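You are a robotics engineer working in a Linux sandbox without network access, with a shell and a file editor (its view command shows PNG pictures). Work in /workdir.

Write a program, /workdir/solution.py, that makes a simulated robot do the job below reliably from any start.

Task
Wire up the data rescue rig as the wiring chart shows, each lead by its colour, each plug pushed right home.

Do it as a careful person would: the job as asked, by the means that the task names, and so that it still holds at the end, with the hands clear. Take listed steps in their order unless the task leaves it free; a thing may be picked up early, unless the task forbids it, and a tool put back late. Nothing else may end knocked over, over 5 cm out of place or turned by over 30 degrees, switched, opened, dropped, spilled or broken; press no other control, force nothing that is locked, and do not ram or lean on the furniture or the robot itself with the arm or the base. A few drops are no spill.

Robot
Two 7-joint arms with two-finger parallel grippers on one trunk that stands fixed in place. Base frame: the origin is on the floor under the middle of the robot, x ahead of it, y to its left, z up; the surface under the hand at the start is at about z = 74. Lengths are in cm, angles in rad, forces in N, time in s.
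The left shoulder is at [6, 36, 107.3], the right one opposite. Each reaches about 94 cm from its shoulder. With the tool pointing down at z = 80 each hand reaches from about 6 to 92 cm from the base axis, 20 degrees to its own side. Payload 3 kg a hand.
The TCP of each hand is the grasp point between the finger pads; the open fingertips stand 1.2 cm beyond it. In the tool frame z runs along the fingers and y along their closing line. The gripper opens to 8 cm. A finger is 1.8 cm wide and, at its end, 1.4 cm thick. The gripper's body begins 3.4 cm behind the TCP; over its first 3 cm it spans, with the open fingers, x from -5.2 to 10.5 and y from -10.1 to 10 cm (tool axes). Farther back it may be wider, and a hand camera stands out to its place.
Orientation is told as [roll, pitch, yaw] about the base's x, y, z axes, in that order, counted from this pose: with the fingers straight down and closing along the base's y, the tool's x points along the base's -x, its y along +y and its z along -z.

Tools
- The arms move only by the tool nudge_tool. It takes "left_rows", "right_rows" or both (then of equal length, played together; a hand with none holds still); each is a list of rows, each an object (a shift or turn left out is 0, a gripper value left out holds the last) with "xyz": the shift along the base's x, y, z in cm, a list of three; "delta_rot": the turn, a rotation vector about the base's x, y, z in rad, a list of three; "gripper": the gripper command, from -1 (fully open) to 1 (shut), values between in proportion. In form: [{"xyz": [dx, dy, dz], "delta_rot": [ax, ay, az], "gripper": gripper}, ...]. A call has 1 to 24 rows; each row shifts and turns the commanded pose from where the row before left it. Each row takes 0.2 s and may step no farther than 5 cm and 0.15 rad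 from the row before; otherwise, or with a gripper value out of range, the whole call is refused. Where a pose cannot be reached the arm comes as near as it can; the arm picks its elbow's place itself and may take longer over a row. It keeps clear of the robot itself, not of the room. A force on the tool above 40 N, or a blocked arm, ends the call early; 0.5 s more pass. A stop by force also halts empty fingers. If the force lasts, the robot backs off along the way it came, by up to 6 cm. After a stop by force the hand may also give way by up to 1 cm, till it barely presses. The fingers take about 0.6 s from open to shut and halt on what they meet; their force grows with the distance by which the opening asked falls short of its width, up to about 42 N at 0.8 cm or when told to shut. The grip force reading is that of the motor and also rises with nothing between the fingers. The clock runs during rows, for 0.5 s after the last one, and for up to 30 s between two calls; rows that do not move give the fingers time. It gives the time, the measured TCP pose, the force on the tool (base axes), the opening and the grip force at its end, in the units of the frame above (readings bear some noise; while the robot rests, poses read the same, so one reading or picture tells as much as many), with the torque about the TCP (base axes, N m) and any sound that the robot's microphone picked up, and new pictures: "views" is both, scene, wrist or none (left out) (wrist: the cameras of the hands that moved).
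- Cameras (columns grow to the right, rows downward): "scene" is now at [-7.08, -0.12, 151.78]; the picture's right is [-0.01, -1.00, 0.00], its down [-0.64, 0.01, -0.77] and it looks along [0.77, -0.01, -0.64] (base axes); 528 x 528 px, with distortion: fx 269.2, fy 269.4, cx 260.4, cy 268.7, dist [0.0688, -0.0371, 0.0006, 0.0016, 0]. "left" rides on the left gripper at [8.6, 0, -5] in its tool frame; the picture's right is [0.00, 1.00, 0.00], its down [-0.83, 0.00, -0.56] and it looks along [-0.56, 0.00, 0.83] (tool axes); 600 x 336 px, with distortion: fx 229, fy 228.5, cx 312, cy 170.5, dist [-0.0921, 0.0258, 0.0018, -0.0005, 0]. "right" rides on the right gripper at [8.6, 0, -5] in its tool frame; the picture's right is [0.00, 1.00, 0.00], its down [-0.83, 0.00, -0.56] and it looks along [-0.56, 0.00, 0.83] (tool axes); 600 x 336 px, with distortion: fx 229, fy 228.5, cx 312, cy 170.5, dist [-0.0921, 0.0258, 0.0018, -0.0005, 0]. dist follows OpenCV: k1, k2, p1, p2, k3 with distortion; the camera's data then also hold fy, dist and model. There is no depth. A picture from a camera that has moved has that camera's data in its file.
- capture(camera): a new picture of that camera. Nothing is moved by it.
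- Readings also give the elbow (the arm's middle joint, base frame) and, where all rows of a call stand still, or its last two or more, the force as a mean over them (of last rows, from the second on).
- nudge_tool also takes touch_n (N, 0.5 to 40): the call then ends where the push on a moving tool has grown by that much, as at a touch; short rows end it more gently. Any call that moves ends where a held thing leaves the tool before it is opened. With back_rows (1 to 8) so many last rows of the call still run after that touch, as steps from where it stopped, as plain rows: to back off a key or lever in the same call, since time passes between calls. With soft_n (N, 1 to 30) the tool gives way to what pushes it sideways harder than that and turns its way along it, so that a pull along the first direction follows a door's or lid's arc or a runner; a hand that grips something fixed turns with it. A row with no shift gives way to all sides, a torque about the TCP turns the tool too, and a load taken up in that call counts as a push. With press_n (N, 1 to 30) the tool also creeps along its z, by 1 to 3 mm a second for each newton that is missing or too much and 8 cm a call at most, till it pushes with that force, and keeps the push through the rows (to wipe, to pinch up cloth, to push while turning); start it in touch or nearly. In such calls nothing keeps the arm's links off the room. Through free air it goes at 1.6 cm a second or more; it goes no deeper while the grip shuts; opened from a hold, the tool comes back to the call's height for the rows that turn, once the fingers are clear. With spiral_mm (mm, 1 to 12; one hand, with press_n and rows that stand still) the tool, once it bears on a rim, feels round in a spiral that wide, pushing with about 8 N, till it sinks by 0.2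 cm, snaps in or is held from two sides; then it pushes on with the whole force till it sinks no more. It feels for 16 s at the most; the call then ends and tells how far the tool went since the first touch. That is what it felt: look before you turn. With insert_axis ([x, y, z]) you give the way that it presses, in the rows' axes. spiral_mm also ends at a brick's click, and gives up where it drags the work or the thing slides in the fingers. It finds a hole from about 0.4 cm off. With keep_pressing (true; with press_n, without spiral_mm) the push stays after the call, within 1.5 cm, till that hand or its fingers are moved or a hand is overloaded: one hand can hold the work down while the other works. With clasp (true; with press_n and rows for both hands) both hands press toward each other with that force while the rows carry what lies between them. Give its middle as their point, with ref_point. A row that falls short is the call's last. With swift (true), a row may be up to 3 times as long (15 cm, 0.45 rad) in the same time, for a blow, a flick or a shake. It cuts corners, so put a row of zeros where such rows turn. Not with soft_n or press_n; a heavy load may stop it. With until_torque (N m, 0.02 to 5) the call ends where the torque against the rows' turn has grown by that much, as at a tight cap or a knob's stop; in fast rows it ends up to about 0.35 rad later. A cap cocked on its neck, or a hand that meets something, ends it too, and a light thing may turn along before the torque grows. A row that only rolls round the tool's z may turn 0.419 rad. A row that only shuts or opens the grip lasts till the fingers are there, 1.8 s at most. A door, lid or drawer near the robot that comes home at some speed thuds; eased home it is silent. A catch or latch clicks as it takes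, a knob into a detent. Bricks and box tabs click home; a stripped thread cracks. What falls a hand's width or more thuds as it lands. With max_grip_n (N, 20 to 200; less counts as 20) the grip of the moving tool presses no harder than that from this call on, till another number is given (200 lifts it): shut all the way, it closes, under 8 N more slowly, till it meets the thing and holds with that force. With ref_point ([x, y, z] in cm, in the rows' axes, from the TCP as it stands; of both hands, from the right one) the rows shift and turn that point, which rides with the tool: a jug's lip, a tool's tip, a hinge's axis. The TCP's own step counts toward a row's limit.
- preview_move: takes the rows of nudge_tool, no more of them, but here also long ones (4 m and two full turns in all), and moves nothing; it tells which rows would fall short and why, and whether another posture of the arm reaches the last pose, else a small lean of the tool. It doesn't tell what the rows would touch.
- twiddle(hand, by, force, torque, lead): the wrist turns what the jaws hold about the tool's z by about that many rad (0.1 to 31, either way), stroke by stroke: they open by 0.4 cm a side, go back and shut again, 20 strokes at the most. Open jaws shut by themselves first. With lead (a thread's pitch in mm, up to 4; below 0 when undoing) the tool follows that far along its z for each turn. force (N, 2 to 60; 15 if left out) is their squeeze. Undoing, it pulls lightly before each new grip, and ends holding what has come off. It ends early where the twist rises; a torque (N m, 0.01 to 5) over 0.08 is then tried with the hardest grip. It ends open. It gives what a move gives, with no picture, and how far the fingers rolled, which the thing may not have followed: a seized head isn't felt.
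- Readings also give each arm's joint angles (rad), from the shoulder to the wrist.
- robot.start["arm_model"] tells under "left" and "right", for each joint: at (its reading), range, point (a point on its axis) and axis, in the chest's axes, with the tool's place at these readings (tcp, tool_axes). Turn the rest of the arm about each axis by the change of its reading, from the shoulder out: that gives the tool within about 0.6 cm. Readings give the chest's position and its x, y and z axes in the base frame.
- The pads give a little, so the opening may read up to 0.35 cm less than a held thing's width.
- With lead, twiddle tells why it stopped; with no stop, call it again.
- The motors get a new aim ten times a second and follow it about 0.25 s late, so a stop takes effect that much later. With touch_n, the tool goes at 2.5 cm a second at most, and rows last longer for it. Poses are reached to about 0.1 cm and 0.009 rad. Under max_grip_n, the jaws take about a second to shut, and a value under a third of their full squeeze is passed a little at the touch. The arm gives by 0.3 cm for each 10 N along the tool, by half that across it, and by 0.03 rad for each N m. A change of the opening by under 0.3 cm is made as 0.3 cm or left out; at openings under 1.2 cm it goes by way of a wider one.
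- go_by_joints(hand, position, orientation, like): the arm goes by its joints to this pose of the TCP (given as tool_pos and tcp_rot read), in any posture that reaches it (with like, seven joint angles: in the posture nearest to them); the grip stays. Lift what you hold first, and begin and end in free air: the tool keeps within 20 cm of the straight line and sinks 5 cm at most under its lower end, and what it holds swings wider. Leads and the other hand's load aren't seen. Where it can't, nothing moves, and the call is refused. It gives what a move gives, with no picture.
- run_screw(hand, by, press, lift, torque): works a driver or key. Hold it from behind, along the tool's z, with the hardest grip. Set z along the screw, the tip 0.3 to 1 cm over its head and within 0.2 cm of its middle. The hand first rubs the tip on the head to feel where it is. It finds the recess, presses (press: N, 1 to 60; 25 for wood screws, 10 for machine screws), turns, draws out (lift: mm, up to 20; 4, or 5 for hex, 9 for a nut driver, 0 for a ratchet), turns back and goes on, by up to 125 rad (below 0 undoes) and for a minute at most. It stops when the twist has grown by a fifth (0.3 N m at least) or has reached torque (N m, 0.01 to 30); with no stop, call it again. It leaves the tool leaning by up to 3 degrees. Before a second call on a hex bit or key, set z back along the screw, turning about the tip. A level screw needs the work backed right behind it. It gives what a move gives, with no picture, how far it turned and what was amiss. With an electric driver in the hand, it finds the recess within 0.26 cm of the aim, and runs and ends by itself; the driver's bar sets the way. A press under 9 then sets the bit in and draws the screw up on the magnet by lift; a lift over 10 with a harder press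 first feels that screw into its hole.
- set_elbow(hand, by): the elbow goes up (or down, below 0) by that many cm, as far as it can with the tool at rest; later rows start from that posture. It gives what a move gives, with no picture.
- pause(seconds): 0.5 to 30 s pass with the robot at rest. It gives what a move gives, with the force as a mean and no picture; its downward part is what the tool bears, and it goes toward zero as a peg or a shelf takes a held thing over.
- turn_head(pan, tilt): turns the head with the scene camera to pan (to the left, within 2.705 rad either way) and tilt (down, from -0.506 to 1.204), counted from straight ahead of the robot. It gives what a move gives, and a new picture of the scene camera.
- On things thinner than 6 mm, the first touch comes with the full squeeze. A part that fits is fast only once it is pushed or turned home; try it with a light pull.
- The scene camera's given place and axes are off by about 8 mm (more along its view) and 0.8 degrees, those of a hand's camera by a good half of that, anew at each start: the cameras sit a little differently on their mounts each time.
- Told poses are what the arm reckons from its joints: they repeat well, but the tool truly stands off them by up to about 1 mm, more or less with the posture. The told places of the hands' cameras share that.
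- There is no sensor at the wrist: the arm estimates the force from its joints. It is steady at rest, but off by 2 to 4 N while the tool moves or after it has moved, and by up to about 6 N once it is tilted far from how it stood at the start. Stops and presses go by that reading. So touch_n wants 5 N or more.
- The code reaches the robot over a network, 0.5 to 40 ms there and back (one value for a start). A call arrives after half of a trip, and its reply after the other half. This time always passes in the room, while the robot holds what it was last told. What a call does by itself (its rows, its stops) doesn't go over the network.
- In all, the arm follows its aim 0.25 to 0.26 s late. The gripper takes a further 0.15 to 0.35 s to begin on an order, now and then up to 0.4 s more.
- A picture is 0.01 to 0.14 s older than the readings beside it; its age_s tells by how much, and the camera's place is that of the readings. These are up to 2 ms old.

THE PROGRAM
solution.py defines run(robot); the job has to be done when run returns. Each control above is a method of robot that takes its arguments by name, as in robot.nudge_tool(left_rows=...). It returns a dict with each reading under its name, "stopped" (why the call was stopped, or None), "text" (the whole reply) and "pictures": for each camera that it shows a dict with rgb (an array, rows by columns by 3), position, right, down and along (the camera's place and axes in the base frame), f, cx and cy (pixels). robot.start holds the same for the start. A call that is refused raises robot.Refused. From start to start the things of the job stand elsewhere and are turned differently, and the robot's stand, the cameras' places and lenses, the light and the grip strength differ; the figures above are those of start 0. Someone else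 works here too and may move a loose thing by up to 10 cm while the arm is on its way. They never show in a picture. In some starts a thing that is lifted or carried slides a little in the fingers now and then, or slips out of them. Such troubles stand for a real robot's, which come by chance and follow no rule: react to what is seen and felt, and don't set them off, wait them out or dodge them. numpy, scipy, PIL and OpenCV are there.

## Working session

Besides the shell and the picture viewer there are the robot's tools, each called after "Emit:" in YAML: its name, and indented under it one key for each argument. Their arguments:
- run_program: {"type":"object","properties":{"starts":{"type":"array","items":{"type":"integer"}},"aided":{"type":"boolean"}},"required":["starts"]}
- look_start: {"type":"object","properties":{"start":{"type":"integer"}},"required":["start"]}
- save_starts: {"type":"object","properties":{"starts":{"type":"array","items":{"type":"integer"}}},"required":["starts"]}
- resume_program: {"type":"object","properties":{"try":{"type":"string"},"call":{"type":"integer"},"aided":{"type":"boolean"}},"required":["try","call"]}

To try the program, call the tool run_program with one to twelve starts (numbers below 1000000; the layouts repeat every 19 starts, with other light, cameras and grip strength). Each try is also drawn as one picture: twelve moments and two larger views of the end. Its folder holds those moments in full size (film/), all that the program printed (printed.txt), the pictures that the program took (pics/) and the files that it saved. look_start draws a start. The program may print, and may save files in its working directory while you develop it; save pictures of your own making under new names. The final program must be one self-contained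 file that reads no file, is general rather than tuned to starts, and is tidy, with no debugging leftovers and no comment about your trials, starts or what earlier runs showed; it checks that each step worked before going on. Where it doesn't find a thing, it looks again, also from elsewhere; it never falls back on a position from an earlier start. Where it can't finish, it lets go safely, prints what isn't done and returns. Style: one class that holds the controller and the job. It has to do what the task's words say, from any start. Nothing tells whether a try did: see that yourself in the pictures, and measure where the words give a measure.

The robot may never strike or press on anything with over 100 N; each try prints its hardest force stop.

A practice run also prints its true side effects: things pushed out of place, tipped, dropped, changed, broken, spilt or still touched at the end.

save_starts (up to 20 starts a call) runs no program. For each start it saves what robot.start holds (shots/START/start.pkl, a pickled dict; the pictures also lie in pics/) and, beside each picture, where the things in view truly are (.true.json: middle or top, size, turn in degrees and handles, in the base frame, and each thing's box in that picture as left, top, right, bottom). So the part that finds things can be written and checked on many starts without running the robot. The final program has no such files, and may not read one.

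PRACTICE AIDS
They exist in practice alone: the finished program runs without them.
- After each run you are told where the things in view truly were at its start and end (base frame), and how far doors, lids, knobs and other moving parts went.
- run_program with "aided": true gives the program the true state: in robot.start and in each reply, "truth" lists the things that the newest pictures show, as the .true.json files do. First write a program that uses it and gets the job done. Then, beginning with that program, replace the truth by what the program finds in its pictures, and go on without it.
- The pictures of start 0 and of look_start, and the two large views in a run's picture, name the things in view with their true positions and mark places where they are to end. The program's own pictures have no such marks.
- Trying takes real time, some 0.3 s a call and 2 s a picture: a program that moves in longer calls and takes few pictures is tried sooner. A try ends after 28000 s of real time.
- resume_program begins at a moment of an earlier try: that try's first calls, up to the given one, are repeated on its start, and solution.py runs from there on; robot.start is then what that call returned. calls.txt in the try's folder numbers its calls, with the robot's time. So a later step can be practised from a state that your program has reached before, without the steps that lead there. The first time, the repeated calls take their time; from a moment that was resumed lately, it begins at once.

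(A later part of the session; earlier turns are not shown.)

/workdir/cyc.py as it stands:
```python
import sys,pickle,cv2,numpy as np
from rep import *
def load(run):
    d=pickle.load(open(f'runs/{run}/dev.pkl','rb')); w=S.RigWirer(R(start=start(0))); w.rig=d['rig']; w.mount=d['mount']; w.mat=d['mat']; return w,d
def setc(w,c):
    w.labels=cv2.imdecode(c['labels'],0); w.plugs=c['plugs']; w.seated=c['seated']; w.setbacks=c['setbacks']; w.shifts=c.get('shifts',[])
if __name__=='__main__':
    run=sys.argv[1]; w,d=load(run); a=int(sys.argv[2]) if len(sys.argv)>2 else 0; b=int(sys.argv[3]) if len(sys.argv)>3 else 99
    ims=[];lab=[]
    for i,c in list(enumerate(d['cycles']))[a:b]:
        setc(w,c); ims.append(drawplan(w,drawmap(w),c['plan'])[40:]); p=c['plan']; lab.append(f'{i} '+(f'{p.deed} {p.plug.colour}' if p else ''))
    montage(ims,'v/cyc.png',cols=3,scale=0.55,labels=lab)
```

View /workdir/v/end.png

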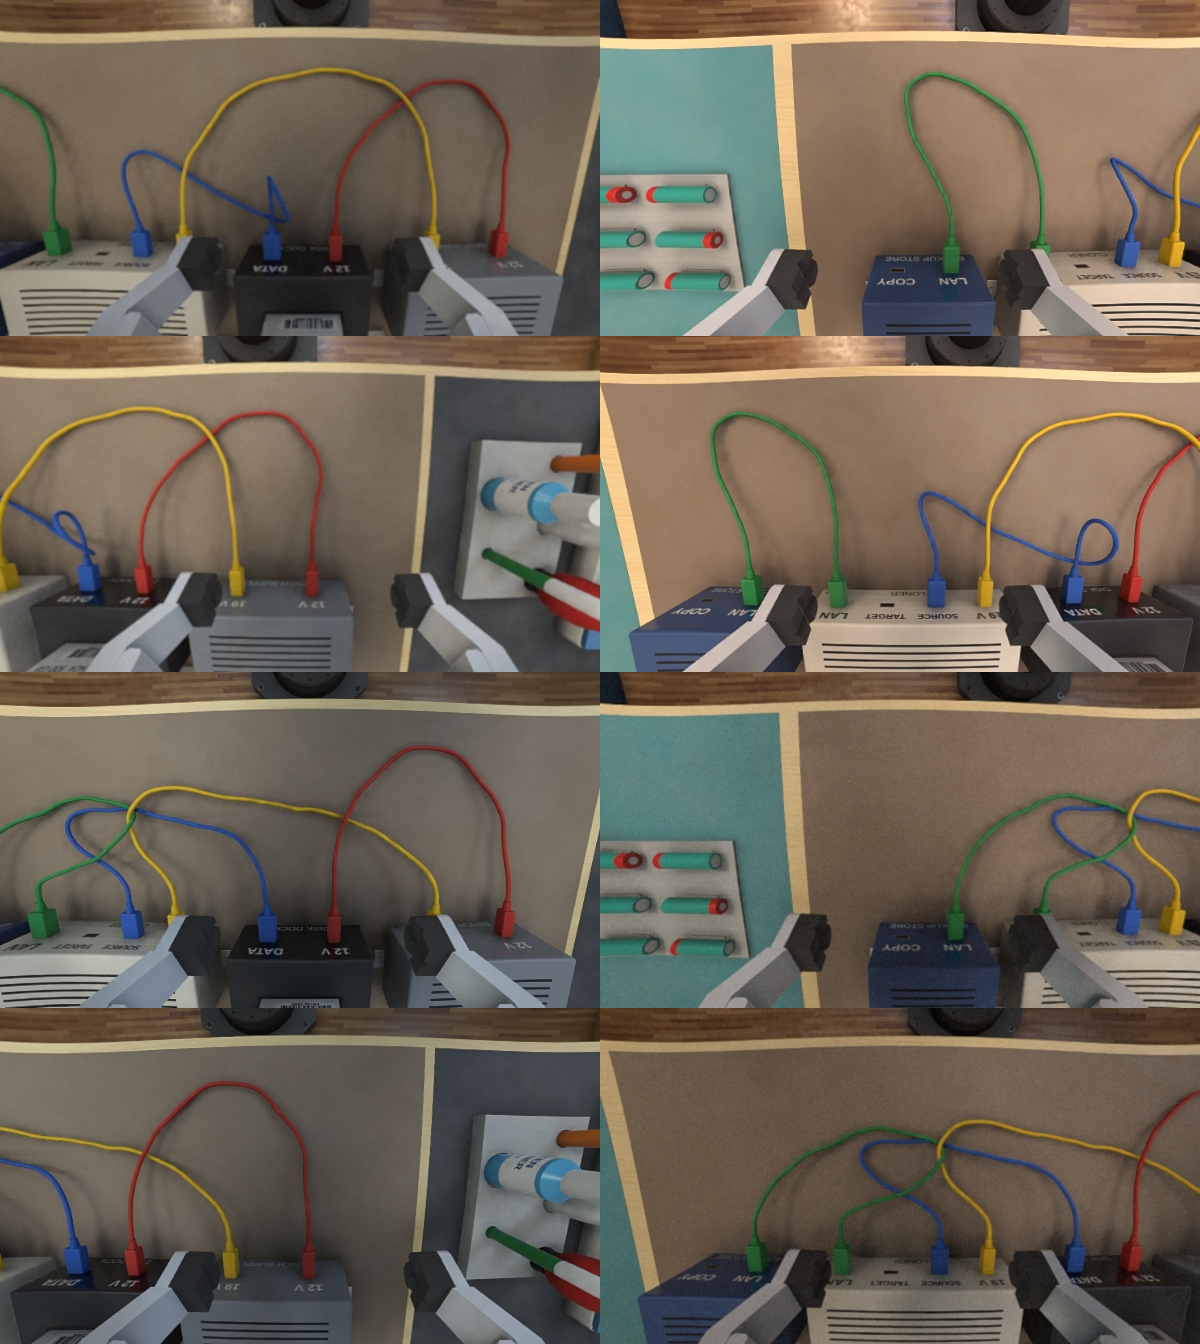

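```bash
cd /workdir; awk '/^CYCLE 4 /,/^CYCLE 8 /' runs/068_start1039/log.txt | grep -v "fit pic" | cut -c1-260 | head -60; python cyc.py 068_start1039 3 9
```

```text
CYCLE 4 t 164.2 pic 32 cpu 0.4 seats g-0.03 r0.05
  plugs [('r', -16.7, -5.9, -88.4, 0.0, 0.12), ('y', -2.3, 38.3, 88.9, 0.0, 0.19), ('y', -4.0, -12.6, -91.8, 0.0, 0.16), ('b', -13.9, -36.3, -92.2, 0.0, 0.14), ('b', -11.1, 7.6, 83.1, 0.0, 0.13), ('g', -9.0, 11.1, 76.1, 0.0, 0.09)]
  PLAN rake green [-9.04 11.06  0.65  0.    0.   76.14] cost 10.2 {'hand': 'left', 'pose': array([ -8.17,   7.33,   1.4 ,   0.  , -10.  ,   0.  ]), 'end': array([-12.52,   7.33,   1.4 ,   0.  , -10.  ,   0.  ])}
     169.9 right [-31.58 -47.16  29.95   0.23   0.    -0.27] lag [0.02 0.1  0.05] F [ 1.  0. -1.] 8.0 [-0.3 -0.5 -0.3  2.6 -0.2  1.  -0.4]  
     172.1 left [ -8.81   7.35  10.04   0.   -10.03  -0.21] lag [ 0.24 -0.03 -0.04] F [ 1. -1.  1.] 0.0 [ 0.7  0.6 -0.   1.9 -0.2  0.5  0.8]  
     173.4 left [ -8.8    7.43   3.98   0.   -10.03  -0.21] lag [ 0.23 -0.11  0.02] F [1. 0. 0.] 0.0 [ 0.7  0.7 -0.   1.9 -0.2  0.4  0.8]  
     176.0 left [ -8.14   7.34   1.39   0.   -10.03  -0.1 ] lag [ 0.19 -0.12  0.03] F [ 1. -0.  2.] 0.0 [ 0.7  0.8 -0.   1.8 -0.2  0.4  0.8]  
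     178.3 left [-12.5    7.34   1.44   0.   -10.03  -0.1 ] lag [ 0.2  -0.12 -0.02] F [ 0. -0.  1.] 0.0 [ 0.7  0.7 -0.1  1.9 -0.2  0.3  0.9]  
     179.4 left [-11.88   7.35   4.39   0.   -10.03  -0.1 ] lag [ 0.18 -0.13  0.03] F [ 1. -0. -1.] 0.0 [ 0.7  0.7 -0.1  2.  -0.2  0.4  0.8]  
     181.0 left [-11.89   7.34  16.04   0.   -10.03  -0.1 ] lag [ 0.19 -0.12 -0.04] F [ 1. -0.  0.] 0.0 [ 0.7  0.4 -0.   2.  -0.2  0.6  0.8]  
CYCLE 5 t 185.5 pic 36 cpu 0.4 seats g-0.02 r0.02
  plugs [('r', -16.7, -5.9, -88.5, 0.0, 0.11), ('y', -2.3, 38.3, 88.8, 0.0, 0.18), ('y', -4.0, -12.6, -91.9, 0.0, 0.16), ('b', -13.9, -36.3, -92.5, 0.0, 0.13), ('b', -14.6, 7.4, 94.8, 0.0, 0.14), ('g', -13.5, 11.1, 90.3, 0.0, 0.14)]
  PLAN carry green [-13.46  11.1    0.65   0.     0.    90.28] cost 12.8 {'hand': 'right', 'pose': array([-13.2 ,   3.33,   1.31,   0.  ,  -4.  ,  93.28]), 'opening': 1.5, 'width': 0.4, 'path': array([-18.77,   1.3 ,   1.61,   0.  ,  -4.  ,  91.67])}
     191.0 left [-31.85  67.1   29.91  -0.17  -0.11  -0.15] lag [ 0.26 -0.16  0.09] F [ 0. -1.  0.] 8.0 [-0.1 -0.6 -0.4  2.7 -0.3  1.  -0.4]  
     194.6 right [-13.26   3.31  10.03   0.11  -4.01  93.24] lag [ 0.06  0.02 -0.03] F [-1.  0. -1.] 1.48 [ 0.2  0.5  0.3  2.2 -0.2  0.5 -1. ]  
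     195.9 right [-13.24   3.26   3.86   0.17  -4.01  93.12] lag [0.04 0.07 0.05] F [ 2. -0.  1.] 1.48 [ 0.2  0.6  0.3  2.1 -0.2  0.4 -1. ]  
     198.4 right [-13.15   3.29   1.63   0.17  -4.01  93.12] lag [-0.    0.11 -0.27] F [-0. -2.  7.] 1.5 [ 0.2  0.7  0.3  2.1 -0.2  0.4 -1. ]  
  TROUBLE the right hand did not get down to its place
     200.2 right [-13.18   3.34  15.94   0.17  -4.01  93.12] lag [0.03 0.06 0.06] F [-1. -0. -0.] 1.48 [ 0.1  0.3  0.4  2.2 -0.1  0.7 -1. ]  
CYCLE 6 t 205.5 pic 40 cpu 0.5 seats g-0.05 r0.02
  plugs [('r', -16.7, -5.9, -88.8, 0.0, 0.12), ('y', -2.3, 38.3, 88.9, 0.0, 0.19), ('y', -4.0, -12.6, -92.1, 0.0, 0.16), ('b', -13.9, -36.3, -92.1, 0.0, 0.13), ('b', -14.6, 7.4, 95.1, 0.0, 0.13), ('g', -13.4, 11.1, 90.7, 0.0, 0.15)]
  PLAN carry green [-13.43  11.07   0.65   0.     0.    90.68] cost 14.6 {'hand': 'right', 'pose': array([-12.95,   1.3 ,   1.31,   0.  ,  -4.  ,  97.68]), 'opening': 1.5, 'width': 0.4, 'path': array([-12.11,  -7.72,   1.61,   0.  ,  -4.  ,  91.67])}
     211.7 left [-31.88  67.15  29.98   0.    -0.29   0.13] lag [ 0.29 -0.21  0.02] F [-0. -1.  1.] 8.0 [-0.1 -0.6 -0.5  2.7 -0.3  1.  -0.4]  
     215.4 right [-13.     1.37  10.01   0.11  -3.84  97.71] lag [ 0.06 -0.07 -0.01] F [-0.  0.  1.] 1.5 [ 0.1  0.4  0.3  2.2 -0.2  0.5 -1.1]  
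     216.8 right [-13.06   1.32   3.85   0.11  -3.78  97.65] lag [ 0.12 -0.02  0.06] F [-0.  0.  0.] 1.5 [ 0.2  0.6  0.3  2.1 -0.2  0.4 -1.1]  
     219.3 right [-12.86   1.34   1.63   0.17  -3.72  97.65] lag [ 0.03 -0.06 -0.26] F [-2. -1.  6.] 1.51 [ 0.2  0.6  0.2  2.1 -0.2  0.4 -1.1]  
  TROUBLE the right hand did not get down to its place
     221.1 right [-12.95   1.24  15.97   0.11  -3.78  97.65] lag [0.12 0.04 0.03] F [ 1.  1. -1.] 1.5 [ 0.1  0.3  0.4  2.2 -0.1  0.7 -1.2]  
CYCLE 7 t 226.6 pic 44 cpu 0.4 seats g-0.06 r0.04
  plugs [('r', -16.7, -5.9, -88.5, 0.0, 0.12), ('y', -2.3, 38.3, 88.9, 0.0, 0.18), ('y', -4.0, -12.6, -91.9, 0.0, 0.16), ('b', -13.9, -36.3, -91.7, 0.0, 0.15), ('b', -14.6, 7.4, 94.9, 0.0, 0.13), ('g', -13.4, 11.1, 90.5, 0.0, 0.14)]
  PLAN grasp red [-16.74  -5.88   0.6    0.     0.   -88.54] cost 1.1 {'socket': 'dock 12 V', 'hand': 'left', 'gap': 0.15, 'draw': None, 'covered': np.False_}
     231.3 right [-31.7  -47.1   29.92   0.29   0.11   0.13] lag [0.14 0.04 0.08] F [ 2.  1. -2.] 7.96 [-0.3 -0.5 -0.3  2.7 -0.2  1.  -0.4]  
     235.1 left [-16.88  -9.15   8.99   0.11   9.8  -88.79] lag [ 0.23 -0.23  0.01] F [ 2. -1.  0.] 2.21 [ 0.7  0.9  0.2  1.3 -0.3  1.1 -0.5]  
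     236.9 left [-16.98  -5.37   8.98   0.29  -6.19 -88.51] lag [ 0.25 -0.26  0.02] F [-0. -1. -1.] 2.21 [ 0.5  0.7  0.3  1.7 -0.2  0.6 -0.6]  
     238.0 left [-17.02  -5.45   3.98   0.23  -6.13 -88.45] lag [ 0.29 -0.18  0.06] F [ 1. -1.  0.] 2.21 [ 0.6  0.8  0.3  1.7 -0.3  0.6 -0.6]  
     240.6 left [-16.68  -5.57   1.49   0.23  -6.13 -88.45] lag [ 0.24 -0.25  0.01] F [ 0. -1.  2.] 2.21 [ 0.6  0.9  0.3  1.7 -0.3  0.6 -0.6]  
     grip left 1.11 39.3  
     255.9 left [-6.97 12.91  4.1   0.29 -6.3   0.02] lag [ 0.25 -0.21  0.  ] F [ 1. -1.  1.] 1.11 [ 0.7  0.7 -0.1  1.9  0.   0.5  0.6]  
     257.4 left [-4.53 12.77  4.    0.4  -6.3   0.02] lag [ 0.31 -0.2   0.1 ] F [ 0. -1.  1.] 1.11 [ 0.6  0.8 -0.1  1.8  0.   0.5  0.5]  
     258.9 left [-3.58 12.56  4.17  0.29 -6.3   0.02] lag [ 0.28 -0.2   0.03] F [-1. -0.  0.] 1.11 [ 0.6  0.8 -0.1  1.7  0.   0.5  0.5]  
   start push [-2.71 12.57  4.1   0.23 -6.13  0.  ]
     259.9 left [-3.32 12.6   4.19  0.29 -6.3   0.13] lag [ 0.27 -0.23 -0.02] F [ 0. -1.  0.] 1.11 [ 0.6  0.8 -0.1  1.7  0.   0.5  0.5]  
     260.8 left [-3.07 12.54  4.14  0.4  -6.3   0.02] lag [ 0.27 -0.17  0.03] F [ 0. -0. -0.] 1.11 [ 0.6  0.8 -0.1  1.7  0.   0.5  0.5]  
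     261.8 left [-2.85 12.59  4.16  0.4  -6.3   0.02] lag [ 0.3  -0.22  0.01] F [-0. -0. -0.] 1.11 [ 0.6  0.8 -0.1  1.7  0.   0.5  0.5]  
     262.7 left [-2.62 12.58  4.11  0.4  -6.19  0.07] lag [ 0.32 -0.22  0.06] F [-4.  1. -1.] 1.11 [ 0.6  0.8 -0.1  1.7  0.   0.6  0.5]  
     263.6 left [-2.59 12.58  4.09  0.46 -6.13  0.13] lag [ 0.54 -0.22  0.08] F [-6.  2. -1.] 1.11 [ 0.6  0.8 -0.1  1.7  0.   0.6  0.5]  
     264.6 left [-2.42 12.58  4.11  0.46 -6.02  0.13] lag [ 0.62 -0.22  0.06] F [-10.   1.   1.] 1.11 [ 0.6  0.8 -0.1  1.7  0.   0.6  0.5]  
     265.5 left [-2.28 12.57  4.09  0.57 -5.9   0.13] lag [ 0.73 -0.21  0.08] F [-14.   3.   2.] 1.11 [ 0.6  0.8 -0.1  1.7  0.   0.6  0.5]  
     266.5 left [-1.9  12.56  4.09  0.52 -6.02  0.13] lag [ 0.6  -0.2   0.08] F [-9.  2. -0.] 1.11 [ 0.6  0.8 -0.1  1.7  0.   0.6  0.5] snap 
     267.4 left [-1.88 12.56  4.1   0.57 -5.9   0.13] lag [ 0.83 -0.2   0.07] F [-17.   4.   2.] 1.11 [ 0.6  0.8 -0.1  1.7  0.   0.6  0.5]  
     268.4 left [-1.88 12.56  4.1   0.69 -5.79  0.13] lag [ 1.08 -0.2   0.07] F [-23.   6.   4.] 1.11 [ 0.6  0.8 -0.1  1.7  0.   0.6  0.5]  
     269.3 left [-1.88 12.56  4.09  0.52 -6.02  0.02] lag [ 0.63 -0.2   0.08] F [-11.   2.   0.] 1.11 [ 0.6  0.8 -0.1  1.7  0.   0.6  0.5]  
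   push (True, np.float64(0.8353441421282053))
     grip left 2.21 0.0  
     272.4 left [-1.57 12.57 16.01  0.52 -6.3   0.02] lag [ 0.32 -0.21 -0.01] F [ 1. -1.  1.] 2.21 [ 0.6  0.6 -0.1  1.7  0.   0.8  0.5]  
CYCLE 8 t 276.9 pic 51 cpu 1.1 seats g-0.03 r0.03 r-0.09
```

View /workdir/v/cyc.png

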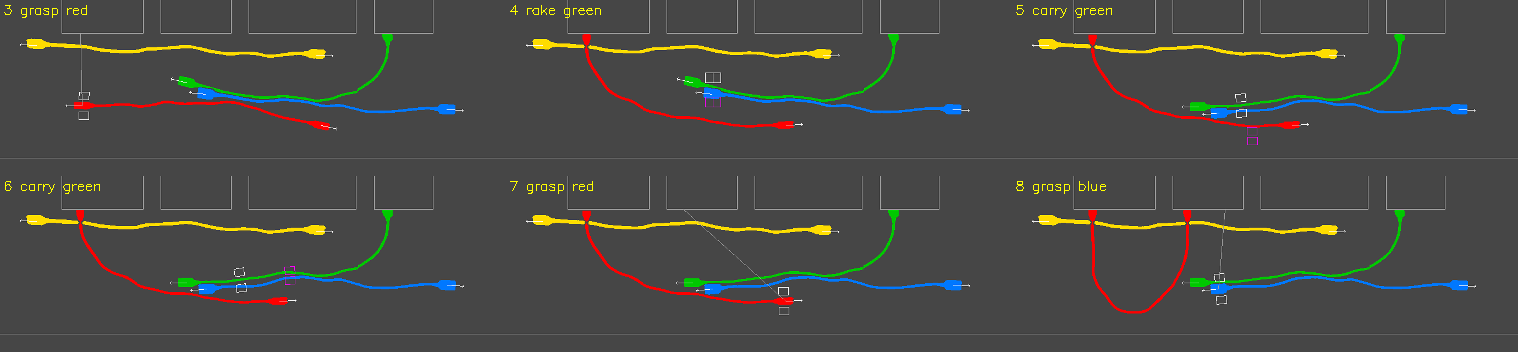

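```bash
cd /workdir; cmp solution.py final_074.py && echo same
```

```text
same
```

Emit:
run_program:
  starts: [1080,1081,1082,1083,1084,1085,1086,1087,1088,1089,1090,1092]

```text
start 1080: the program ran to its end; ended at 711 s after 460 calls; force stops 0; side effects: none; picture: runs/075_start1080/film.png
truly, at the start (base frame, cm): red lead middle [48.3, 25.8, 74.3]; red plug middle [45.8, 47.7, 74.6], turned 7.0 degrees; red plug middle [50.8, 4.0, 74.6], turned -172.0 degrees; yellow lead middle [51.9, 17.0, 74.3]; yellow plug middle [56.2, 42.1, 74.6], turned -10.0 degrees; yellow plug middle [47.6, -8.2, 74.6], turned 170.0 degrees; blue lead middle [60.0, 9.5, 74.2]; blue plug middle [60.1, 31.5, 74.5], turned 0.0 degrees; blue plug middle [60.0, -12.5, 74.5], turned 180.0 degrees; green lead middle [56.7, 0.5, 74.3]; green plug middle [62.2, 22.0, 74.7], turned -15.0 degrees; green plug middle [52.6, -21.3, 74.6], turned 170.0 degrees; cleaning pen middle [59.9, 59.7, 80.3], turned -90.0 degrees; screen cleaner middle [53.3, 59.7, 79.6], turned -90.0 degrees; soft brush middle [50.0, 66.3, 79.9], turned -90.0 degrees; swab tube middle [56.6, 66.3, 79.7], turned -90.0 degrees
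truly, at the end (base frame, cm): red lead middle [51.3, 33.2, 75.9]; red plug middle [62.2, 40.3, 77.2], turned -90.0 degrees; red plug middle [62.2, 22.7, 77.2], turned -177.0 degrees; yellow lead middle [51.4, 17.4, 75.5]; yellow plug middle [62.2, 32.7, 77.2], turned -125.0 degrees; yellow plug middle [62.2, 7.2, 77.2], turned -90.0 degrees; blue lead middle [53.6, 4.9, 75.6]; blue plug middle [62.2, 16.3, 77.2], turned -90.0 degrees; blue plug middle [62.2, 2.4, 77.2], turned -90.0 degrees; green lead middle [50.9, -12.9, 75.5]; green plug middle [62.4, -7.2, 77.2], turned -90.0 degrees; green plug middle [62.4, -16.1, 77.2], turned -90.0 degrees; soft brush middle [50.0, 66.3, 79.9], turned -90.0 degrees; screen cleaner middle [53.3, 59.7, 79.6], turned -90.0 degrees; swab tube middle [56.6, 66.3, 79.7], turned -90.0 degrees; cleaning pen middle [59.9, 59.7, 80.3], turned -90.0 degrees
All eight plugs are home.

start 1081: the program ran to its end; ended at 629 s after 426 calls; force stops 0; side effects: none; picture: runs/075_start1081/film.png
truly, at the start (base frame, cm): red lead middle [46.0, 13.0, 74.3]; red plug middle [46.4, 35.0, 74.6], turned -1.0 degrees; red plug middle [45.6, -9.0, 74.6], turned 179.0 degrees; yellow lead middle [55.7, 15.2, 74.3]; yellow plug middle [61.2, 40.2, 74.6], turned -12.0 degrees; yellow plug middle [50.3, -9.7, 74.6], turned 168.0 degrees; blue lead middle [49.9, -2.0, 74.2]; blue plug middle [54.3, 19.6, 74.5], turned -11.0 degrees; blue plug middle [45.6, -23.6, 74.5], turned 168.0 degrees; green lead middle [60.8, -5.7, 74.3]; green plug middle [61.1, 16.5, 74.6], turned -1.0 degrees; green plug middle [60.4, -27.9, 74.6], turned 179.0 degrees; cleaning pen middle [59.9, 49.7, 80.3], turned -90.0 degrees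; screen cleaner middle [53.3, 49.7, 79.6], turned -90.0 degrees; lithium cell middle [61.7, -54.7, 75.3], turned 90.0 degrees; air blower middle [63.2, 56.3, 80.5], turned -90.0 degrees
truly, at the end (base frame, cm): red lead middle [51.2, 22.1, 75.5]; red plug middle [62.2, 30.3, 77.2], turned -90.0 degrees; red plug middle [62.2, 12.7, 77.2], turned -90.0 degrees; yellow lead middle [54.6, 13.8, 75.6]; yellow plug middle [62.2, 22.7, 77.2], turned -90.0 degrees; yellow plug middle [62.2, -2.8, 77.2], turned 92.0 degrees; blue lead middle [51.0, -1.7, 75.5]; blue plug middle [62.2, 6.3, 77.2], turned -90.0 degrees; blue plug middle [62.2, -7.6, 77.2], turned -90.0 degrees; green lead middle [51.3, -24.2, 75.5]; green plug middle [62.4, -17.2, 77.2], turned -90.0 degrees; green plug middle [62.4, -26.1, 77.2], turned -90.0 degrees; soft brush middle [50.0, 56.3, 79.9], turned -90.0 degrees; screen cleaner middle [53.3, 49.7, 79.6], turned -90.0 degrees; swab tube middle [56.6, 56.3, 79.7], turned -90.0 degrees; cleaning pen middle [59.9, 49.7, 80.3], turned -90.0 degrees
All eight plugs are home.

start 1082: the program ran to its end; ended at 972 s after 617 calls; force stops 0; side effects: none; picture: runs/075_start1082/film.png
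truly, at the start (base frame, cm): red lead middle [54.3, 17.1, 74.3]; red plug middle [55.8, 38.3, 74.6], turned 8.0 degrees; red plug middle [42.8, 1.0, 74.6], turned 118.0 degrees; yellow lead middle [60.8, 8.6, 74.3]; yellow plug middle [61.0, 34.1, 74.6], turned 1.0 degrees; yellow plug middle [62.0, -16.9, 74.6], turned -172.0 degrees; blue lead middle [49.2, 4.2, 74.2]; blue plug middle [54.9, 25.5, 74.5], turned -15.0 degrees; blue plug middle [43.7, -17.1, 74.5], turned 165.0 degrees; green lead middle [58.5, -5.8, 74.3]; green plug middle [54.3, 15.9, 74.7], turned 11.0 degrees; green plug middle [61.0, -27.9, 74.6], turned -179.0 degrees; wiring chart middle [87.3, 9.8, 87.3], turned -92.0 degrees; cleaning pen middle [59.9, 54.7, 80.3], turned -90.0 degrees; screen cleaner middle [53.3, 54.7, 79.6], turned -90.0 degrees
truly, at the end (base frame, cm): red lead middle [56.7, 20.7, 76.5]; red plug middle [62.2, 35.3, 77.2], turned -89.0 degrees; red plug middle [62.2, 17.7, 77.2], turned -90.0 degrees; yellow lead middle [52.7, 17.8, 76.1]; yellow plug middle [62.2, 27.7, 77.2], turned -90.0 degrees; yellow plug middle [62.2, 2.3, 77.2], turned -92.0 degrees; blue lead middle [54.7, 8.4, 75.4]; blue plug middle [62.2, 11.3, 77.2], turned -90.0 degrees; blue plug middle [62.2, -2.6, 77.2], turned -90.0 degrees; green lead middle [51.0, -17.9, 75.3]; green plug middle [62.4, -12.2, 77.2], turned -90.0 degrees; green plug middle [62.4, -21.1, 77.2], turned -90.0 degrees; soft brush middle [50.0, 61.3, 79.9], turned -90.0 degrees; screen cleaner middle [53.3, 54.7, 79.6], turned -90.0 degrees; swab tube middle [56.6, 61.3, 79.7], turned -90.0 degrees; cleaning pen middle [59.9, 54.7, 80.3], turned -90.0 degrees
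Setback: the right hand did not get down to its place
Setback: the right hand did not get down to its place
Setback: stopped in row 11 (left hand): the force on the tool changed by as much as was asked; the commanded pose now lies on the row's line, as far along as the tool got
All eight plugs are home.

start 1083: the program ran to its end; ended at 668 s after 451 calls; force stops 0; side effects: none; picture: runs/075_start1083/film.png
truly, at the start (base frame, cm): red lead middle [58.3, 14.7, 74.3]; red plug middle [57.6, 36.7, 74.6], turned 2.0 degrees; red plug middle [59.1, -7.3, 74.6], turned -178.0 degrees; yellow lead middle [47.4, 7.7, 74.3]; yellow plug middle [46.6, 33.2, 74.6], turned 2.0 degrees; yellow plug middle [48.3, -17.8, 74.6], turned -178.0 degrees; blue lead middle [53.2, -3.2, 74.2]; blue plug middle [53.5, 18.8, 74.5], turned -1.0 degrees; blue plug middle [53.0, -25.2, 74.5], turned 179.0 degrees; green lead middle [55.4, -16.5, 74.3]; green plug middle [55.1, 5.7, 74.6], turned 1.0 degrees; green plug middle [55.8, -38.7, 74.6], turned -179.0 degrees; wiring chart middle [87.6, -3.7, 87.3], turned -94.0 degrees; cleaning pen middle [59.9, 49.7, 80.3], turned -90.0 degrees; lithium cell middle [61.7, -54.7, 75.3], turned 90.0 degrees; screen cleaner middle [53.3, 49.7, 79.6], turned -90.0 degrees
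truly, at the end (base frame, cm): red lead middle [51.6, 23.7, 75.8]; red plug middle [62.2, 30.3, 77.2], turned -90.0 degrees; red plug middle [62.2, 12.7, 77.2], turned 4.0 degrees; yellow lead middle [50.2, 10.0, 75.5]; yellow plug middle [62.2, 22.7, 77.2], turned -90.0 degrees; yellow plug middle [62.2, -2.8, 77.2], turned -90.0 degrees; blue lead middle [51.1, -1.4, 75.5]; blue plug middle [62.2, 6.3, 77.2], turned -90.0 degrees; blue plug middle [62.2, -7.6, 77.2], turned -90.0 degrees; green lead middle [51.4, -24.3, 75.5]; green plug middle [62.4, -17.2, 77.2], turned -90.0 degrees; green plug middle [62.4, -26.1, 77.2], turned -90.0 degrees; soft brush middle [50.0, 56.3, 79.9], turned -90.0 degrees; screen cleaner middle [53.3, 49.7, 79.6], turned -90.0 degrees; swab tube middle [56.6, 56.3, 79.7], turned -90.0 degrees; cleaning pen middle [59.9, 49.7, 80.3], turned -90.0 degrees
All eight plugs are home.

start 1084: the program ran to its end; ended at 690 s after 450 calls; force stops 0; side effects: none; picture: runs/075_start1084/film.png
truly, at the start (base frame, cm): red lead middle [58.9, 4.9, 74.3]; red plug middle [59.6, 26.4, 74.6], turned -11.0 degrees; red plug middle [59.7, -16.6, 74.6], turned 171.0 degrees; yellow lead middle [53.4, 10.0, 74.3]; yellow plug middle [56.4, 35.3, 74.6], turned -7.0 degrees; yellow plug middle [50.5, -15.4, 74.6], turned 173.0 degrees; blue lead middle [65.4, 5.6, 74.2]; blue plug middle [65.4, 27.6, 74.5], turned 0.0 degrees; blue plug middle [65.4, -16.4, 74.5], turned 180.0 degrees; green lead middle [55.2, -7.1, 74.4]; green plug middle [61.4, 13.2, 74.7], turned -38.0 degrees; green plug middle [54.8, -29.0, 74.6], turned 172.0 degrees; lithium cell middle [61.5, -54.7, 75.3], turned -90.0 degrees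; cleaning pen middle [64.9, 49.7, 80.3], turned -90.0 degrees; screen cleaner middle [58.3, 49.7, 79.6], turned -90.0 degrees; lithium cell middle [66.7, -54.7, 75.3], turned 90.0 degrees
truly, at the end (base frame, cm): red lead middle [56.9, 19.2, 75.5]; red plug middle [67.2, 30.3, 77.2], turned -90.0 degrees; red plug middle [67.2, 12.7, 77.2], turned -90.0 degrees; yellow lead middle [56.5, 6.6, 75.6]; yellow plug middle [67.2, 22.7, 77.2], turned -90.0 degrees; yellow plug middle [67.2, -2.8, 77.2], turned -90.0 degrees; blue lead middle [58.0, 2.8, 75.4]; blue plug middle [67.2, 6.3, 77.2], turned -90.0 degrees; blue plug middle [67.2, -7.6, 77.2], turned -90.0 degrees; green lead middle [56.8, -19.1, 75.5]; green plug middle [67.4, -17.2, 77.2], turned -90.0 degrees; green plug middle [67.4, -26.1, 77.2], turned -90.0 degrees; soft brush middle [55.0, 56.3, 79.9], turned -90.0 degrees; screen cleaner middle [58.3, 49.7, 79.6], turned -90.0 degrees; swab tube middle [61.6, 56.3, 79.7], turned -90.0 degrees; cleaning pen middle [64.9, 49.7, 80.3], turned -90.0 degrees
All eight plugs are home.

start 1085: the program ran to its end; ended at 704 s after 463 calls; force stops 0; side effects: none; picture: runs/075_start1085/film.png
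truly, at the start (base frame, cm): red lead middle [49.1, 25.5, 74.3]; red plug middle [52.3, 47.3, 74.6], turned -9.0 degrees; red plug middle [45.8, 3.7, 74.6], turned 171.0 degrees; yellow lead middle [51.0, 7.3, 74.3]; yellow plug middle [52.7, 32.7, 74.6], turned -4.0 degrees; yellow plug middle [49.5, -18.2, 74.6], turned 176.0 degrees; blue lead middle [58.0, 8.0, 74.2]; blue plug middle [57.7, 30.0, 74.5], turned 1.0 degrees; blue plug middle [58.4, -14.0, 74.5], turned -179.0 degrees; green lead middle [55.0, -4.8, 74.3]; green plug middle [56.3, 17.4, 74.6], turned -3.0 degrees; green plug middle [53.8, -26.9, 74.6], turned 177.0 degrees; screen cleaner middle [53.3, 59.7, 79.6], turned -90.0 degrees; cleaning pen middle [59.9, 59.7, 80.3], turned -90.0 degrees; lithium cell middle [61.7, -44.7, 75.3], turned 90.0 degrees; lithium cell middle [56.5, -44.7, 75.3], turned -90.0 degrees
truly, at the end (base frame, cm): red lead middle [51.2, 31.6, 75.5]; red plug middle [62.2, 40.3, 77.2], turned -90.0 degrees; red plug middle [62.2, 22.7, 77.2], turned -90.0 degrees; yellow lead middle [50.3, 19.2, 75.2]; yellow plug middle [62.2, 32.7, 77.2], turned -90.0 degrees; yellow plug middle [62.2, 7.2, 77.2], turned -90.0 degrees; blue lead middle [51.1, 8.1, 75.6]; blue plug middle [62.2, 16.3, 77.1], turned -90.0 degrees; blue plug middle [62.2, 2.4, 77.2], turned -90.0 degrees; green lead middle [53.0, -16.0, 75.6]; green plug middle [62.4, -7.2, 77.2], turned -90.0 degrees; green plug middle [62.4, -16.1, 77.2], turned -90.0 degrees; soft brush middle [50.0, 66.3, 79.9], turned -90.0 degrees; screen cleaner middle [53.3, 59.7, 79.6], turned -90.0 degrees; swab tube middle [56.6, 66.3, 79.7], turned -90.0 degrees; cleaning pen middle [59.9, 59.7, 80.3], turned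 -90.0 degrees
Setback: the blue plug has slipped
All eight plugs are home.

start 1086: the program ran to its end; ended at 676 s after 446 calls; force stops 0; side effects: none; picture: runs/075_start1086/film.png
truly, at the start (base frame, cm): red lead middle [57.0, 14.0, 74.7]; red plug middle [56.9, 35.4, 74.6], turned -7.0 degrees; red plug middle [51.2, -5.5, 74.8], turned 140.0 degrees; yellow lead middle [46.4, -6.5, 74.3]; yellow plug middle [47.1, 19.0, 74.6], turned -2.0 degrees; yellow plug middle [45.7, -32.0, 74.6], turned 178.0 degrees; blue lead middle [50.9, 4.2, 74.2]; blue plug middle [52.5, 25.1, 74.5], turned -27.0 degrees; blue plug middle [52.8, -17.6, 74.5], turned 177.0 degrees; green lead middle [58.4, -4.0, 74.3]; green plug middle [58.3, 18.2, 74.6], turned 0.0 degrees; green plug middle [58.5, -26.2, 74.6], turned -180.0 degrees; cleaning pen middle [59.9, 49.7, 80.3], turned -90.0 degrees; screen cleaner middle [53.3, 49.7, 79.6], turned -90.0 degrees; soft brush middle [50.0, 56.3, 79.9], turned -90.0 degrees; swab tube middle [56.6, 56.3, 79.7], turned -90.0 degrees
truly, at the end (base frame, cm): red lead middle [52.8, 25.3, 75.6]; red plug middle [62.2, 30.3, 77.2], turned -90.0 degrees; red plug middle [62.2, 12.7, 77.2], turned 97.0 degrees; yellow lead middle [50.9, 8.2, 75.2]; yellow plug middle [62.2, 22.7, 77.2], turned -90.0 degrees; yellow plug middle [62.2, -2.8, 77.2], turned -90.0 degrees; blue lead middle [56.0, 5.5, 75.9]; blue plug middle [62.2, 6.3, 77.2], turned -90.0 degrees; blue plug middle [62.2, -7.6, 77.2], turned -90.0 degrees; green lead middle [51.2, -23.6, 75.6]; green plug middle [62.4, -17.2, 77.2], turned -90.0 degrees; green plug middle [62.4, -26.1, 77.2], turned -90.0 degrees; soft brush middle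 [50.0, 56.3, 79.9], turned -90.0 degrees; screen cleaner middle [53.3, 49.7, 79.6], turned -90.0 degrees; swab tube middle [56.6, 56.3, 79.7], turned -90.0 degrees; cleaning pen middle [59.9, 49.7, 80.3], turned -90.0 degrees
All eight plugs are home.

start 1087: the program ran to its end; ended at 728 s after 471 calls; force stops 0; side effects: none; picture: runs/075_start1087/film.png
truly, at the start (base frame, cm): red lead middle [49.8, 4.1, 74.4]; red plug middle [55.5, 25.3, 74.6], turned -15.0 degrees; red plug middle [43.4, -16.8, 74.6], turned 163.0 degrees; yellow lead middle [50.3, 7.0, 74.3]; yellow plug middle [49.4, 32.5, 74.6], turned 2.0 degrees; yellow plug middle [51.4, -18.5, 74.6], turned -178.0 degrees; blue lead middle [60.8, -10.3, 74.2]; blue plug middle [60.6, 11.7, 74.5], turned 1.0 degrees; blue plug middle [61.1, -32.3, 74.5], turned -179.0 degrees; green lead middle [54.1, -7.0, 74.3]; green plug middle [55.2, 15.2, 74.6], turned -3.0 degrees; green plug middle [53.1, -29.2, 74.6], turned 177.0 degrees; cleaning pen middle [59.9, 54.7, 80.3], turned -90.0 degrees; screen cleaner middle [53.3, 54.7, 79.6], turned -90.0 degrees; wiring chart middle [88.1, 12.6, 87.3], turned -88.0 degrees; swab tube middle [56.6, 61.3, 79.7], turned -90.0 degrees
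truly, at the end (base frame, cm): red lead middle [54.7, 22.1, 75.8]; red plug middle [62.2, 35.3, 77.2], turned -9.0 degrees; red plug middle [62.2, 17.7, 77.2], turned -90.0 degrees; yellow lead middle [50.4, 14.5, 75.2]; yellow plug middle [62.2, 27.7, 77.2], turned -90.0 degrees; yellow plug middle [62.2, 2.2, 77.2], turned -90.0 degrees; blue lead middle [51.6, 2.1, 75.6]; blue plug middle [62.2, 11.3, 77.2], turned -90.0 degrees; blue plug middle [62.2, -2.6, 77.2], turned -90.0 degrees; green lead middle [51.9, -20.2, 75.8]; green plug middle [62.4, -12.2, 77.2], turned -90.0 degrees; green plug middle [62.4, -21.1, 77.2], turned -90.0 degrees; soft brush middle [50.0, 61.3, 79.9], turned -90.0 degrees; screen cleaner middle [53.3, 54.7, 79.6], turned -90.0 degrees; swab tube middle [56.6, 61.3, 79.7], turned -90.0 degrees; cleaning pen middle [59.9, 54.7, 80.3], turned -90.0 degrees
All eight plugs are home.

start 1088: the program ran to its end; ended at 622 s after 424 calls; force stops 0; side effects: none; picture: runs/075_start1088/film.png
truly, at the start (base frame, cm): red lead middle [45.3, 10.4, 74.3]; red plug middle [47.3, 32.4, 74.6], turned -5.0 degrees; red plug middle [43.2, -11.5, 74.6], turned 175.0 degrees; yellow lead middle [59.1, 8.7, 74.3]; yellow plug middle [58.3, 34.2, 74.6], turned 2.0 degrees; yellow plug middle [59.9, -16.8, 74.6], turned -178.0 degrees; blue lead middle [56.6, -6.6, 74.2]; blue plug middle [53.1, 15.1, 74.5], turned 9.0 degrees; blue plug middle [60.3, -28.3, 74.5], turned -171.0 degrees; green lead middle [54.0, -17.7, 74.3]; green plug middle [57.3, 4.2, 74.7], turned -9.0 degrees; green plug middle [50.8, -39.7, 74.6], turned 172.0 degrees; cleaning pen middle [59.9, 44.7, 80.3], turned -90.0 degrees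; screen cleaner middle [53.3, 44.7, 79.6], turned -90.0 degrees
truly, at the end (base frame, cm): red lead middle [52.4, 19.1, 75.6]; red plug middle [62.2, 25.3, 77.2], turned -90.0 degrees; red plug middle [62.2, 7.7, 77.2], turned -90.0 degrees; yellow lead middle [52.9, 5.8, 75.4]; yellow plug middle [62.2, 17.7, 77.2], turned -90.0 degrees; yellow plug middle [62.2, -7.8, 77.2], turned -85.0 degrees; blue lead middle [51.0, -5.4, 75.6]; blue plug middle [62.2, 1.3, 77.2], turned -90.0 degrees; blue plug middle [62.2, -12.6, 77.2], turned -90.0 degrees; green lead middle [50.8, -27.2, 75.5]; green plug middle [62.4, -22.2, 77.2], turned -90.0 degrees; green plug middle [62.4, -31.1, 77.2], turned -90.0 degrees; soft brush middle [50.0, 51.3, 79.9], turned -90.0 degrees; swab tube middle [56.6, 51.3, 79.7], turned -90.0 degrees; screen cleaner middle [53.3, 44.7, 79.6], turned -90.0 degrees; lithium cell middle [56.5, -59.7, 75.3], turned -90.0 degrees
All eight plugs are home.

start 1089: the program ran to its end; ended at 652 s after 437 calls; force stops 0; side effects: none; picture: runs/075_start1089/film.png
truly, at the start (base frame, cm): red lead middle [44.4, 4.3, 74.3]; red plug middle [42.9, 26.2, 74.6], turned 4.0 degrees; red plug middle [45.8, -17.7, 74.6], turned -176.0 degrees; yellow lead middle [58.9, 13.2, 74.3]; yellow plug middle [58.0, 38.7, 74.6], turned 2.0 degrees; yellow plug middle [60.7, -12.3, 74.6], turned -173.0 degrees; blue lead middle [57.3, -0.3, 74.4]; blue plug middle [62.3, 21.1, 74.5], turned -14.0 degrees; blue plug middle [53.7, -22.0, 74.5], turned 173.0 degrees; green lead middle [59.0, -12.5, 74.3]; green plug middle [60.4, 9.6, 74.6], turned -4.0 degrees; green plug middle [57.6, -34.7, 74.6], turned 176.0 degrees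; wiring chart middle [85.8, 9.7, 87.3], turned -94.0 degrees; lithium cell middle [56.5, -54.7, 75.3], turned -90.0 degrees; lithium cell middle [61.7, -54.7, 75.3], turned 90.0 degrees; cleaning pen middle [59.9, 49.7, 80.3], turned -90.0 degrees
truly, at the end (base frame, cm): red lead middle [51.2, 21.7, 75.5]; red plug middle [62.2, 30.3, 77.2], turned -90.0 degrees; red plug middle [62.2, 12.7, 77.2], turned -90.0 degrees; yellow lead middle [51.5, 11.1, 75.3]; yellow plug middle [62.2, 22.7, 77.2], turned -90.0 degrees; yellow plug middle [62.2, -2.8, 77.2], turned -90.0 degrees; blue lead middle [51.0, -1.0, 75.6]; blue plug middle [62.2, 6.3, 77.2], turned -90.0 degrees; blue plug middle [62.2, -7.6, 77.2], turned -90.0 degrees; green lead middle [51.2, -23.8, 75.5]; green plug middle [62.4, -17.2, 77.2], turned -90.0 degrees; green plug middle [62.4, -26.1, 77.2], turned -90.0 degrees; soft brush middle [50.0, 56.3, 79.9], turned -90.0 degrees; screen cleaner middle [53.3, 49.7, 79.6], turned -90.0 degrees; swab tube middle [56.6, 56.3, 79.7], turned -90.0 degrees; cleaning pen middle [59.9, 49.7, 80.3], turned -90.0 degrees
All eight plugs are home.

start 1090: the program ran to its end; ended at 671 s after 432 calls; force stops 0; side effects: none; picture: runs/075_start1090/film.png
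truly, at the start (base frame, cm): red lead middle [45.6, 1.9, 74.3]; red plug middle [46.0, 23.9, 74.6], turned -1.0 degrees; red plug middle [45.2, -20.1, 74.6], turned 179.0 degrees; yellow lead middle [57.5, 6.2, 74.3]; yellow plug middle [54.3, 31.5, 74.6], turned 7.0 degrees; yellow plug middle [60.7, -19.1, 74.6], turned -173.0 degrees; blue lead middle [47.8, -16.4, 74.2]; blue plug middle [52.0, 5.2, 74.5], turned -11.0 degrees; blue plug middle [43.8, -38.0, 74.5], turned 169.0 degrees; green lead middle [55.7, -14.4, 74.3]; green plug middle [54.5, 7.6, 74.6], turned 8.0 degrees; green plug middle [55.0, -36.6, 74.6], turned 177.0 degrees; wiring chart middle [84.3, -4.8, 87.3], turned -90.0 degrees; cleaning pen middle [59.9, 44.7, 80.3], turned -90.0 degrees; screen cleaner middle [53.3, 44.7, 79.6], turned -90.0 degrees
truly, at the end (base frame, cm): red lead middle [51.2, 16.8, 75.5]; red plug middle [62.2, 25.3, 77.2], turned -90.0 degrees; red plug middle [62.2, 7.7, 77.2], turned -90.0 degrees; yellow lead middle [54.6, 6.0, 75.4]; yellow plug middle [62.2, 17.7, 77.2], turned -90.0 degrees; yellow plug middle [62.2, -7.8, 77.2], turned -90.0 degrees; blue lead middle [51.3, -7.1, 75.6]; blue plug middle [62.2, 1.3, 77.2], turned -90.0 degrees; blue plug middle [62.2, -12.6, 77.2], turned -90.0 degrees; green lead middle [51.8, -29.8, 75.7]; green plug middle [62.4, -22.2, 77.2], turned -90.0 degrees; green plug middle [62.4, -31.1, 77.2], turned -90.0 degrees; soft brush middle [50.0, 51.3, 79.9], turned -90.0 degrees; swab tube middle [56.6, 51.3, 79.7], turned -90.0 degrees; screen cleaner middle [53.3, 44.7, 79.6], turned -90.0 degrees; lithium cell middle [56.5, -59.7, 75.3], turned -90.0 degrees
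All eight plugs are home.

start 1092: the program ran to its end; ended at 449 s after 287 calls; force stops 0; side effects: dr blue lead a on the floor; dr blue lead b on the floor; picture: runs/075_start1092/film.png
truly, at the start (base frame, cm): red lead middle [50.9, 6.2, 74.5]; red plug middle [57.8, 27.1, 74.6], turned -15.0 degrees; red plug middle [46.3, -15.1, 74.6], turned 180.0 degrees; yellow lead middle [45.3, -1.9, 74.3]; yellow plug middle [46.5, 23.6, 74.6], turned -3.0 degrees; yellow plug middle [44.1, -27.4, 74.6], turned 177.0 degrees; blue lead middle [47.2, -14.4, 74.3]; blue plug middle [37.6, 2.7, 72.3], turned 66.0 degrees; blue plug middle [47.0, -35.5, 74.5], turned 167.0 degrees; green lead middle [58.8, -16.5, 74.3]; green plug middle [60.6, 5.7, 74.6], turned -5.0 degrees; green plug middle [57.0, -38.6, 74.6], turned 175.0 degrees; cleaning pen middle [59.9, 39.7, 80.3], turned -90.0 degrees; screen cleaner middle [53.3, 39.7, 79.6], turned -90.0 degrees; soft brush middle [50.0, 46.3, 79.9], turned -90.0 degrees; swab tube middle [56.6, 46.3, 79.7], turned -90.0 degrees
truly, at the end (base frame, cm): red lead middle [51.2, 10.9, 75.6]; red plug middle [62.2, 20.3, 77.2], turned -90.0 degrees; red plug middle [62.2, 2.7, 77.2], turned -90.0 degrees; yellow lead middle [50.3, 0.2, 75.4]; yellow plug middle [62.2, 12.7, 77.2], turned -90.0 degrees; yellow plug middle [62.2, -12.8, 77.2], turned -90.0 degrees; blue lead middle [37.3, -29.8, 1.9]; blue plug middle [48.1, -18.1, 0.9], turned 92.0 degrees; blue plug middle [29.1, -48.3, 0.8], turned -81.0 degrees; green lead middle [50.9, -33.1, 75.5]; green plug middle [62.4, -27.2, 77.2], turned -90.0 degrees; green plug middle [62.4, -36.1, 77.2], turned -90.0 degrees; soft brush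 middle [50.0, 46.3, 79.9], turned -90.0 degrees; swab tube middle [56.6, 46.3, 79.7], turned -90.0 degrees; screen cleaner middle [53.3, 39.7, 79.6], turned -90.0 degrees; lithium cell middle [56.5, -64.7, 75.3], turned -90.0 degrees
Not done: blue into dock DATA, blue into cloner SOURCE
```

```bash
cd /workdir; ls runs/075_start1092/pics/*.png | xargs -n1 basename | tr '\n' ' ' | cut -c1-900; echo; awk '{printf "%s:%s%s ", $1,$2,substr($4,1,1)}' runs/075_start1092/calls.txt | cut -c1-900; echo; ls runs/075_start1092/film; ls -d runs/0*_start* | awk -F_start '{ if ($2%19==9) print }'; cat montage.py
```

```text
000_left.png 000_right.png 000_scene.png 003_left.png 004_right.png 007_left.png 008_right.png 010_left.png 011_right.png 013_left.png 014_right.png 017_left.png 018_right.png 021_left.png 022_right.png 025_left.png 026_right.png 041_left.png 042_right.png 045_left.png 046_right.png 050_left.png 056_left.png 059_left.png 079_left.png 080_right.png 082_left.png 083_right.png 087_left.png 093_left.png 096_left.png 115_left.png 116_right.png 118_left.png 119_right.png 123_right.png 129_right.png 132_right.png 150_left.png 151_right.png 154_left.png 155_right.png 168_left.png 169_right.png 171_left.png 172_right.png 176_left.png 181_left.png 184_left.png 202_left.png 203_right.png 205_left.png 206_right.png 216_left.png 217_right.png 219_left.png 220_right.png 224_right.png 229_right.png 235_right.png 255_left.png 256_right.png 258_left.png 259_right.png 271_left.png 272_right.png 275_left.p

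1:1.3n 2:3.0n 3:3.0c 4:3.1c 5:5.9n 6:6.0c 7:6.0c 8:8.0n 9:8.0c 10:8.0c 11:10.0n 12:10.0c 13:10.0c 14:12.2n 15:12.2c 16:12.2c 17:13.2n 18:16.9n 19:16.9c 20:16.9c 21:18.8n 22:18.9c 23:18.9c 24:23.8n 25:28.5n 26:29.9n 27:32.4n 28:33.6n 29:44.7n 30:46.7n 31:49.4n 32:50.9n 33:54.0n 34:54.1c 35:54.1c 36:56.0n 37:56.0c 38:56.1c 39:60.7n 40:64.4n 41:64.4c 42:66.2n 43:67.3n 44:69.8n 45:71.0n 46:71.0c 47:84.5n 48:84.5c 49:85.9n 50:87.2n 51:88.1n 52:89.1n 53:90.0n 54:91.0n 55:91.9n 56:92.8n 57:93.8n 58:94.7n 59:95.7n 60:96.6n 61:97.5n 62:99.1n 63:100.8n 64:103.1n 65:103.1c 66:103.2c 67:105.1n 68:105.1c 69:105.1c 70:109.7n 71:113.5n 72:113.5c 73:115.2n 74:116.3n 75:118.9n 76:120.0n 77:120.0c 78:131.5n 79:131.5c 80:132.9n 81:134.2n 82:135.2n 83:136.1n 84:137.0n 85:138.0n 86:138.9n 87:139.8n 88:140.8n 89:141.7n 90:142.7n 91:143.6n 92:144.6n 93:146.1n 94:147.7n 95:150.6n 96:150.6c 97:150.6c 98:152.5n 9

00_0s.png
01_19s.png
02_51s.png
03_70s.png
04_101s.png
05_131s.png
06_166s.png
07_203s.png
08_255s.png
09_302s.png
10_385s.png
11_449s.png
runs/008_start9
runs/009_start9
runs/010_start9
runs/011_start9
runs/013_start28
runs/014_start47
runs/016_start66
runs/017_start66
runs/018_start66
runs/019_start66
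runs/020_start66
runs/021_start66
runs/022_start66
runs/023_start66
runs/024_start66
runs/025_start85
runs/031_start85
runs/035_start104
runs/051_start123
runs/055_start1016
runs/068_start1035
runs/074_start1073
runs/075_start1092
import cv2, numpy as np, sys
def montage(files, out, cols=2, scale=1.0, crop=None, labels=None):
    ims=[]
    for i,f in enumerate(files):
        im=cv2.imread(f) if isinstance(f,str) else f
        if crop: im=im[crop[1]:crop[3],crop[0]:crop[2]]
        im=cv2.resize(im,None,fx=scale,fy=scale,interpolation=cv2.INTER_CUBIC)
        lab=labels[i] if labels else (f[-28:] if isinstance(f,str) else str(i))
        cv2.putText(im,str(lab),(3,14),cv2.FONT_HERSHEY_SIMPLEX,0.45,(0,255,255),1)
        ims.append(im)
    h=max(i.shape[0] for i in ims); w=max(i.shape[1] for i in ims)
    rows=(len(ims)+cols-1)//cols
    M=np.zeros((rows*h,cols*w,3),np.uint8)
    for k,im in enumerate(ims):
        M[k//cols*h:k//cols*h+im.shape[0],k%cols*w:k%cols*w+im.shape[1]]=im
    cv2.imwrite(out,M)
```

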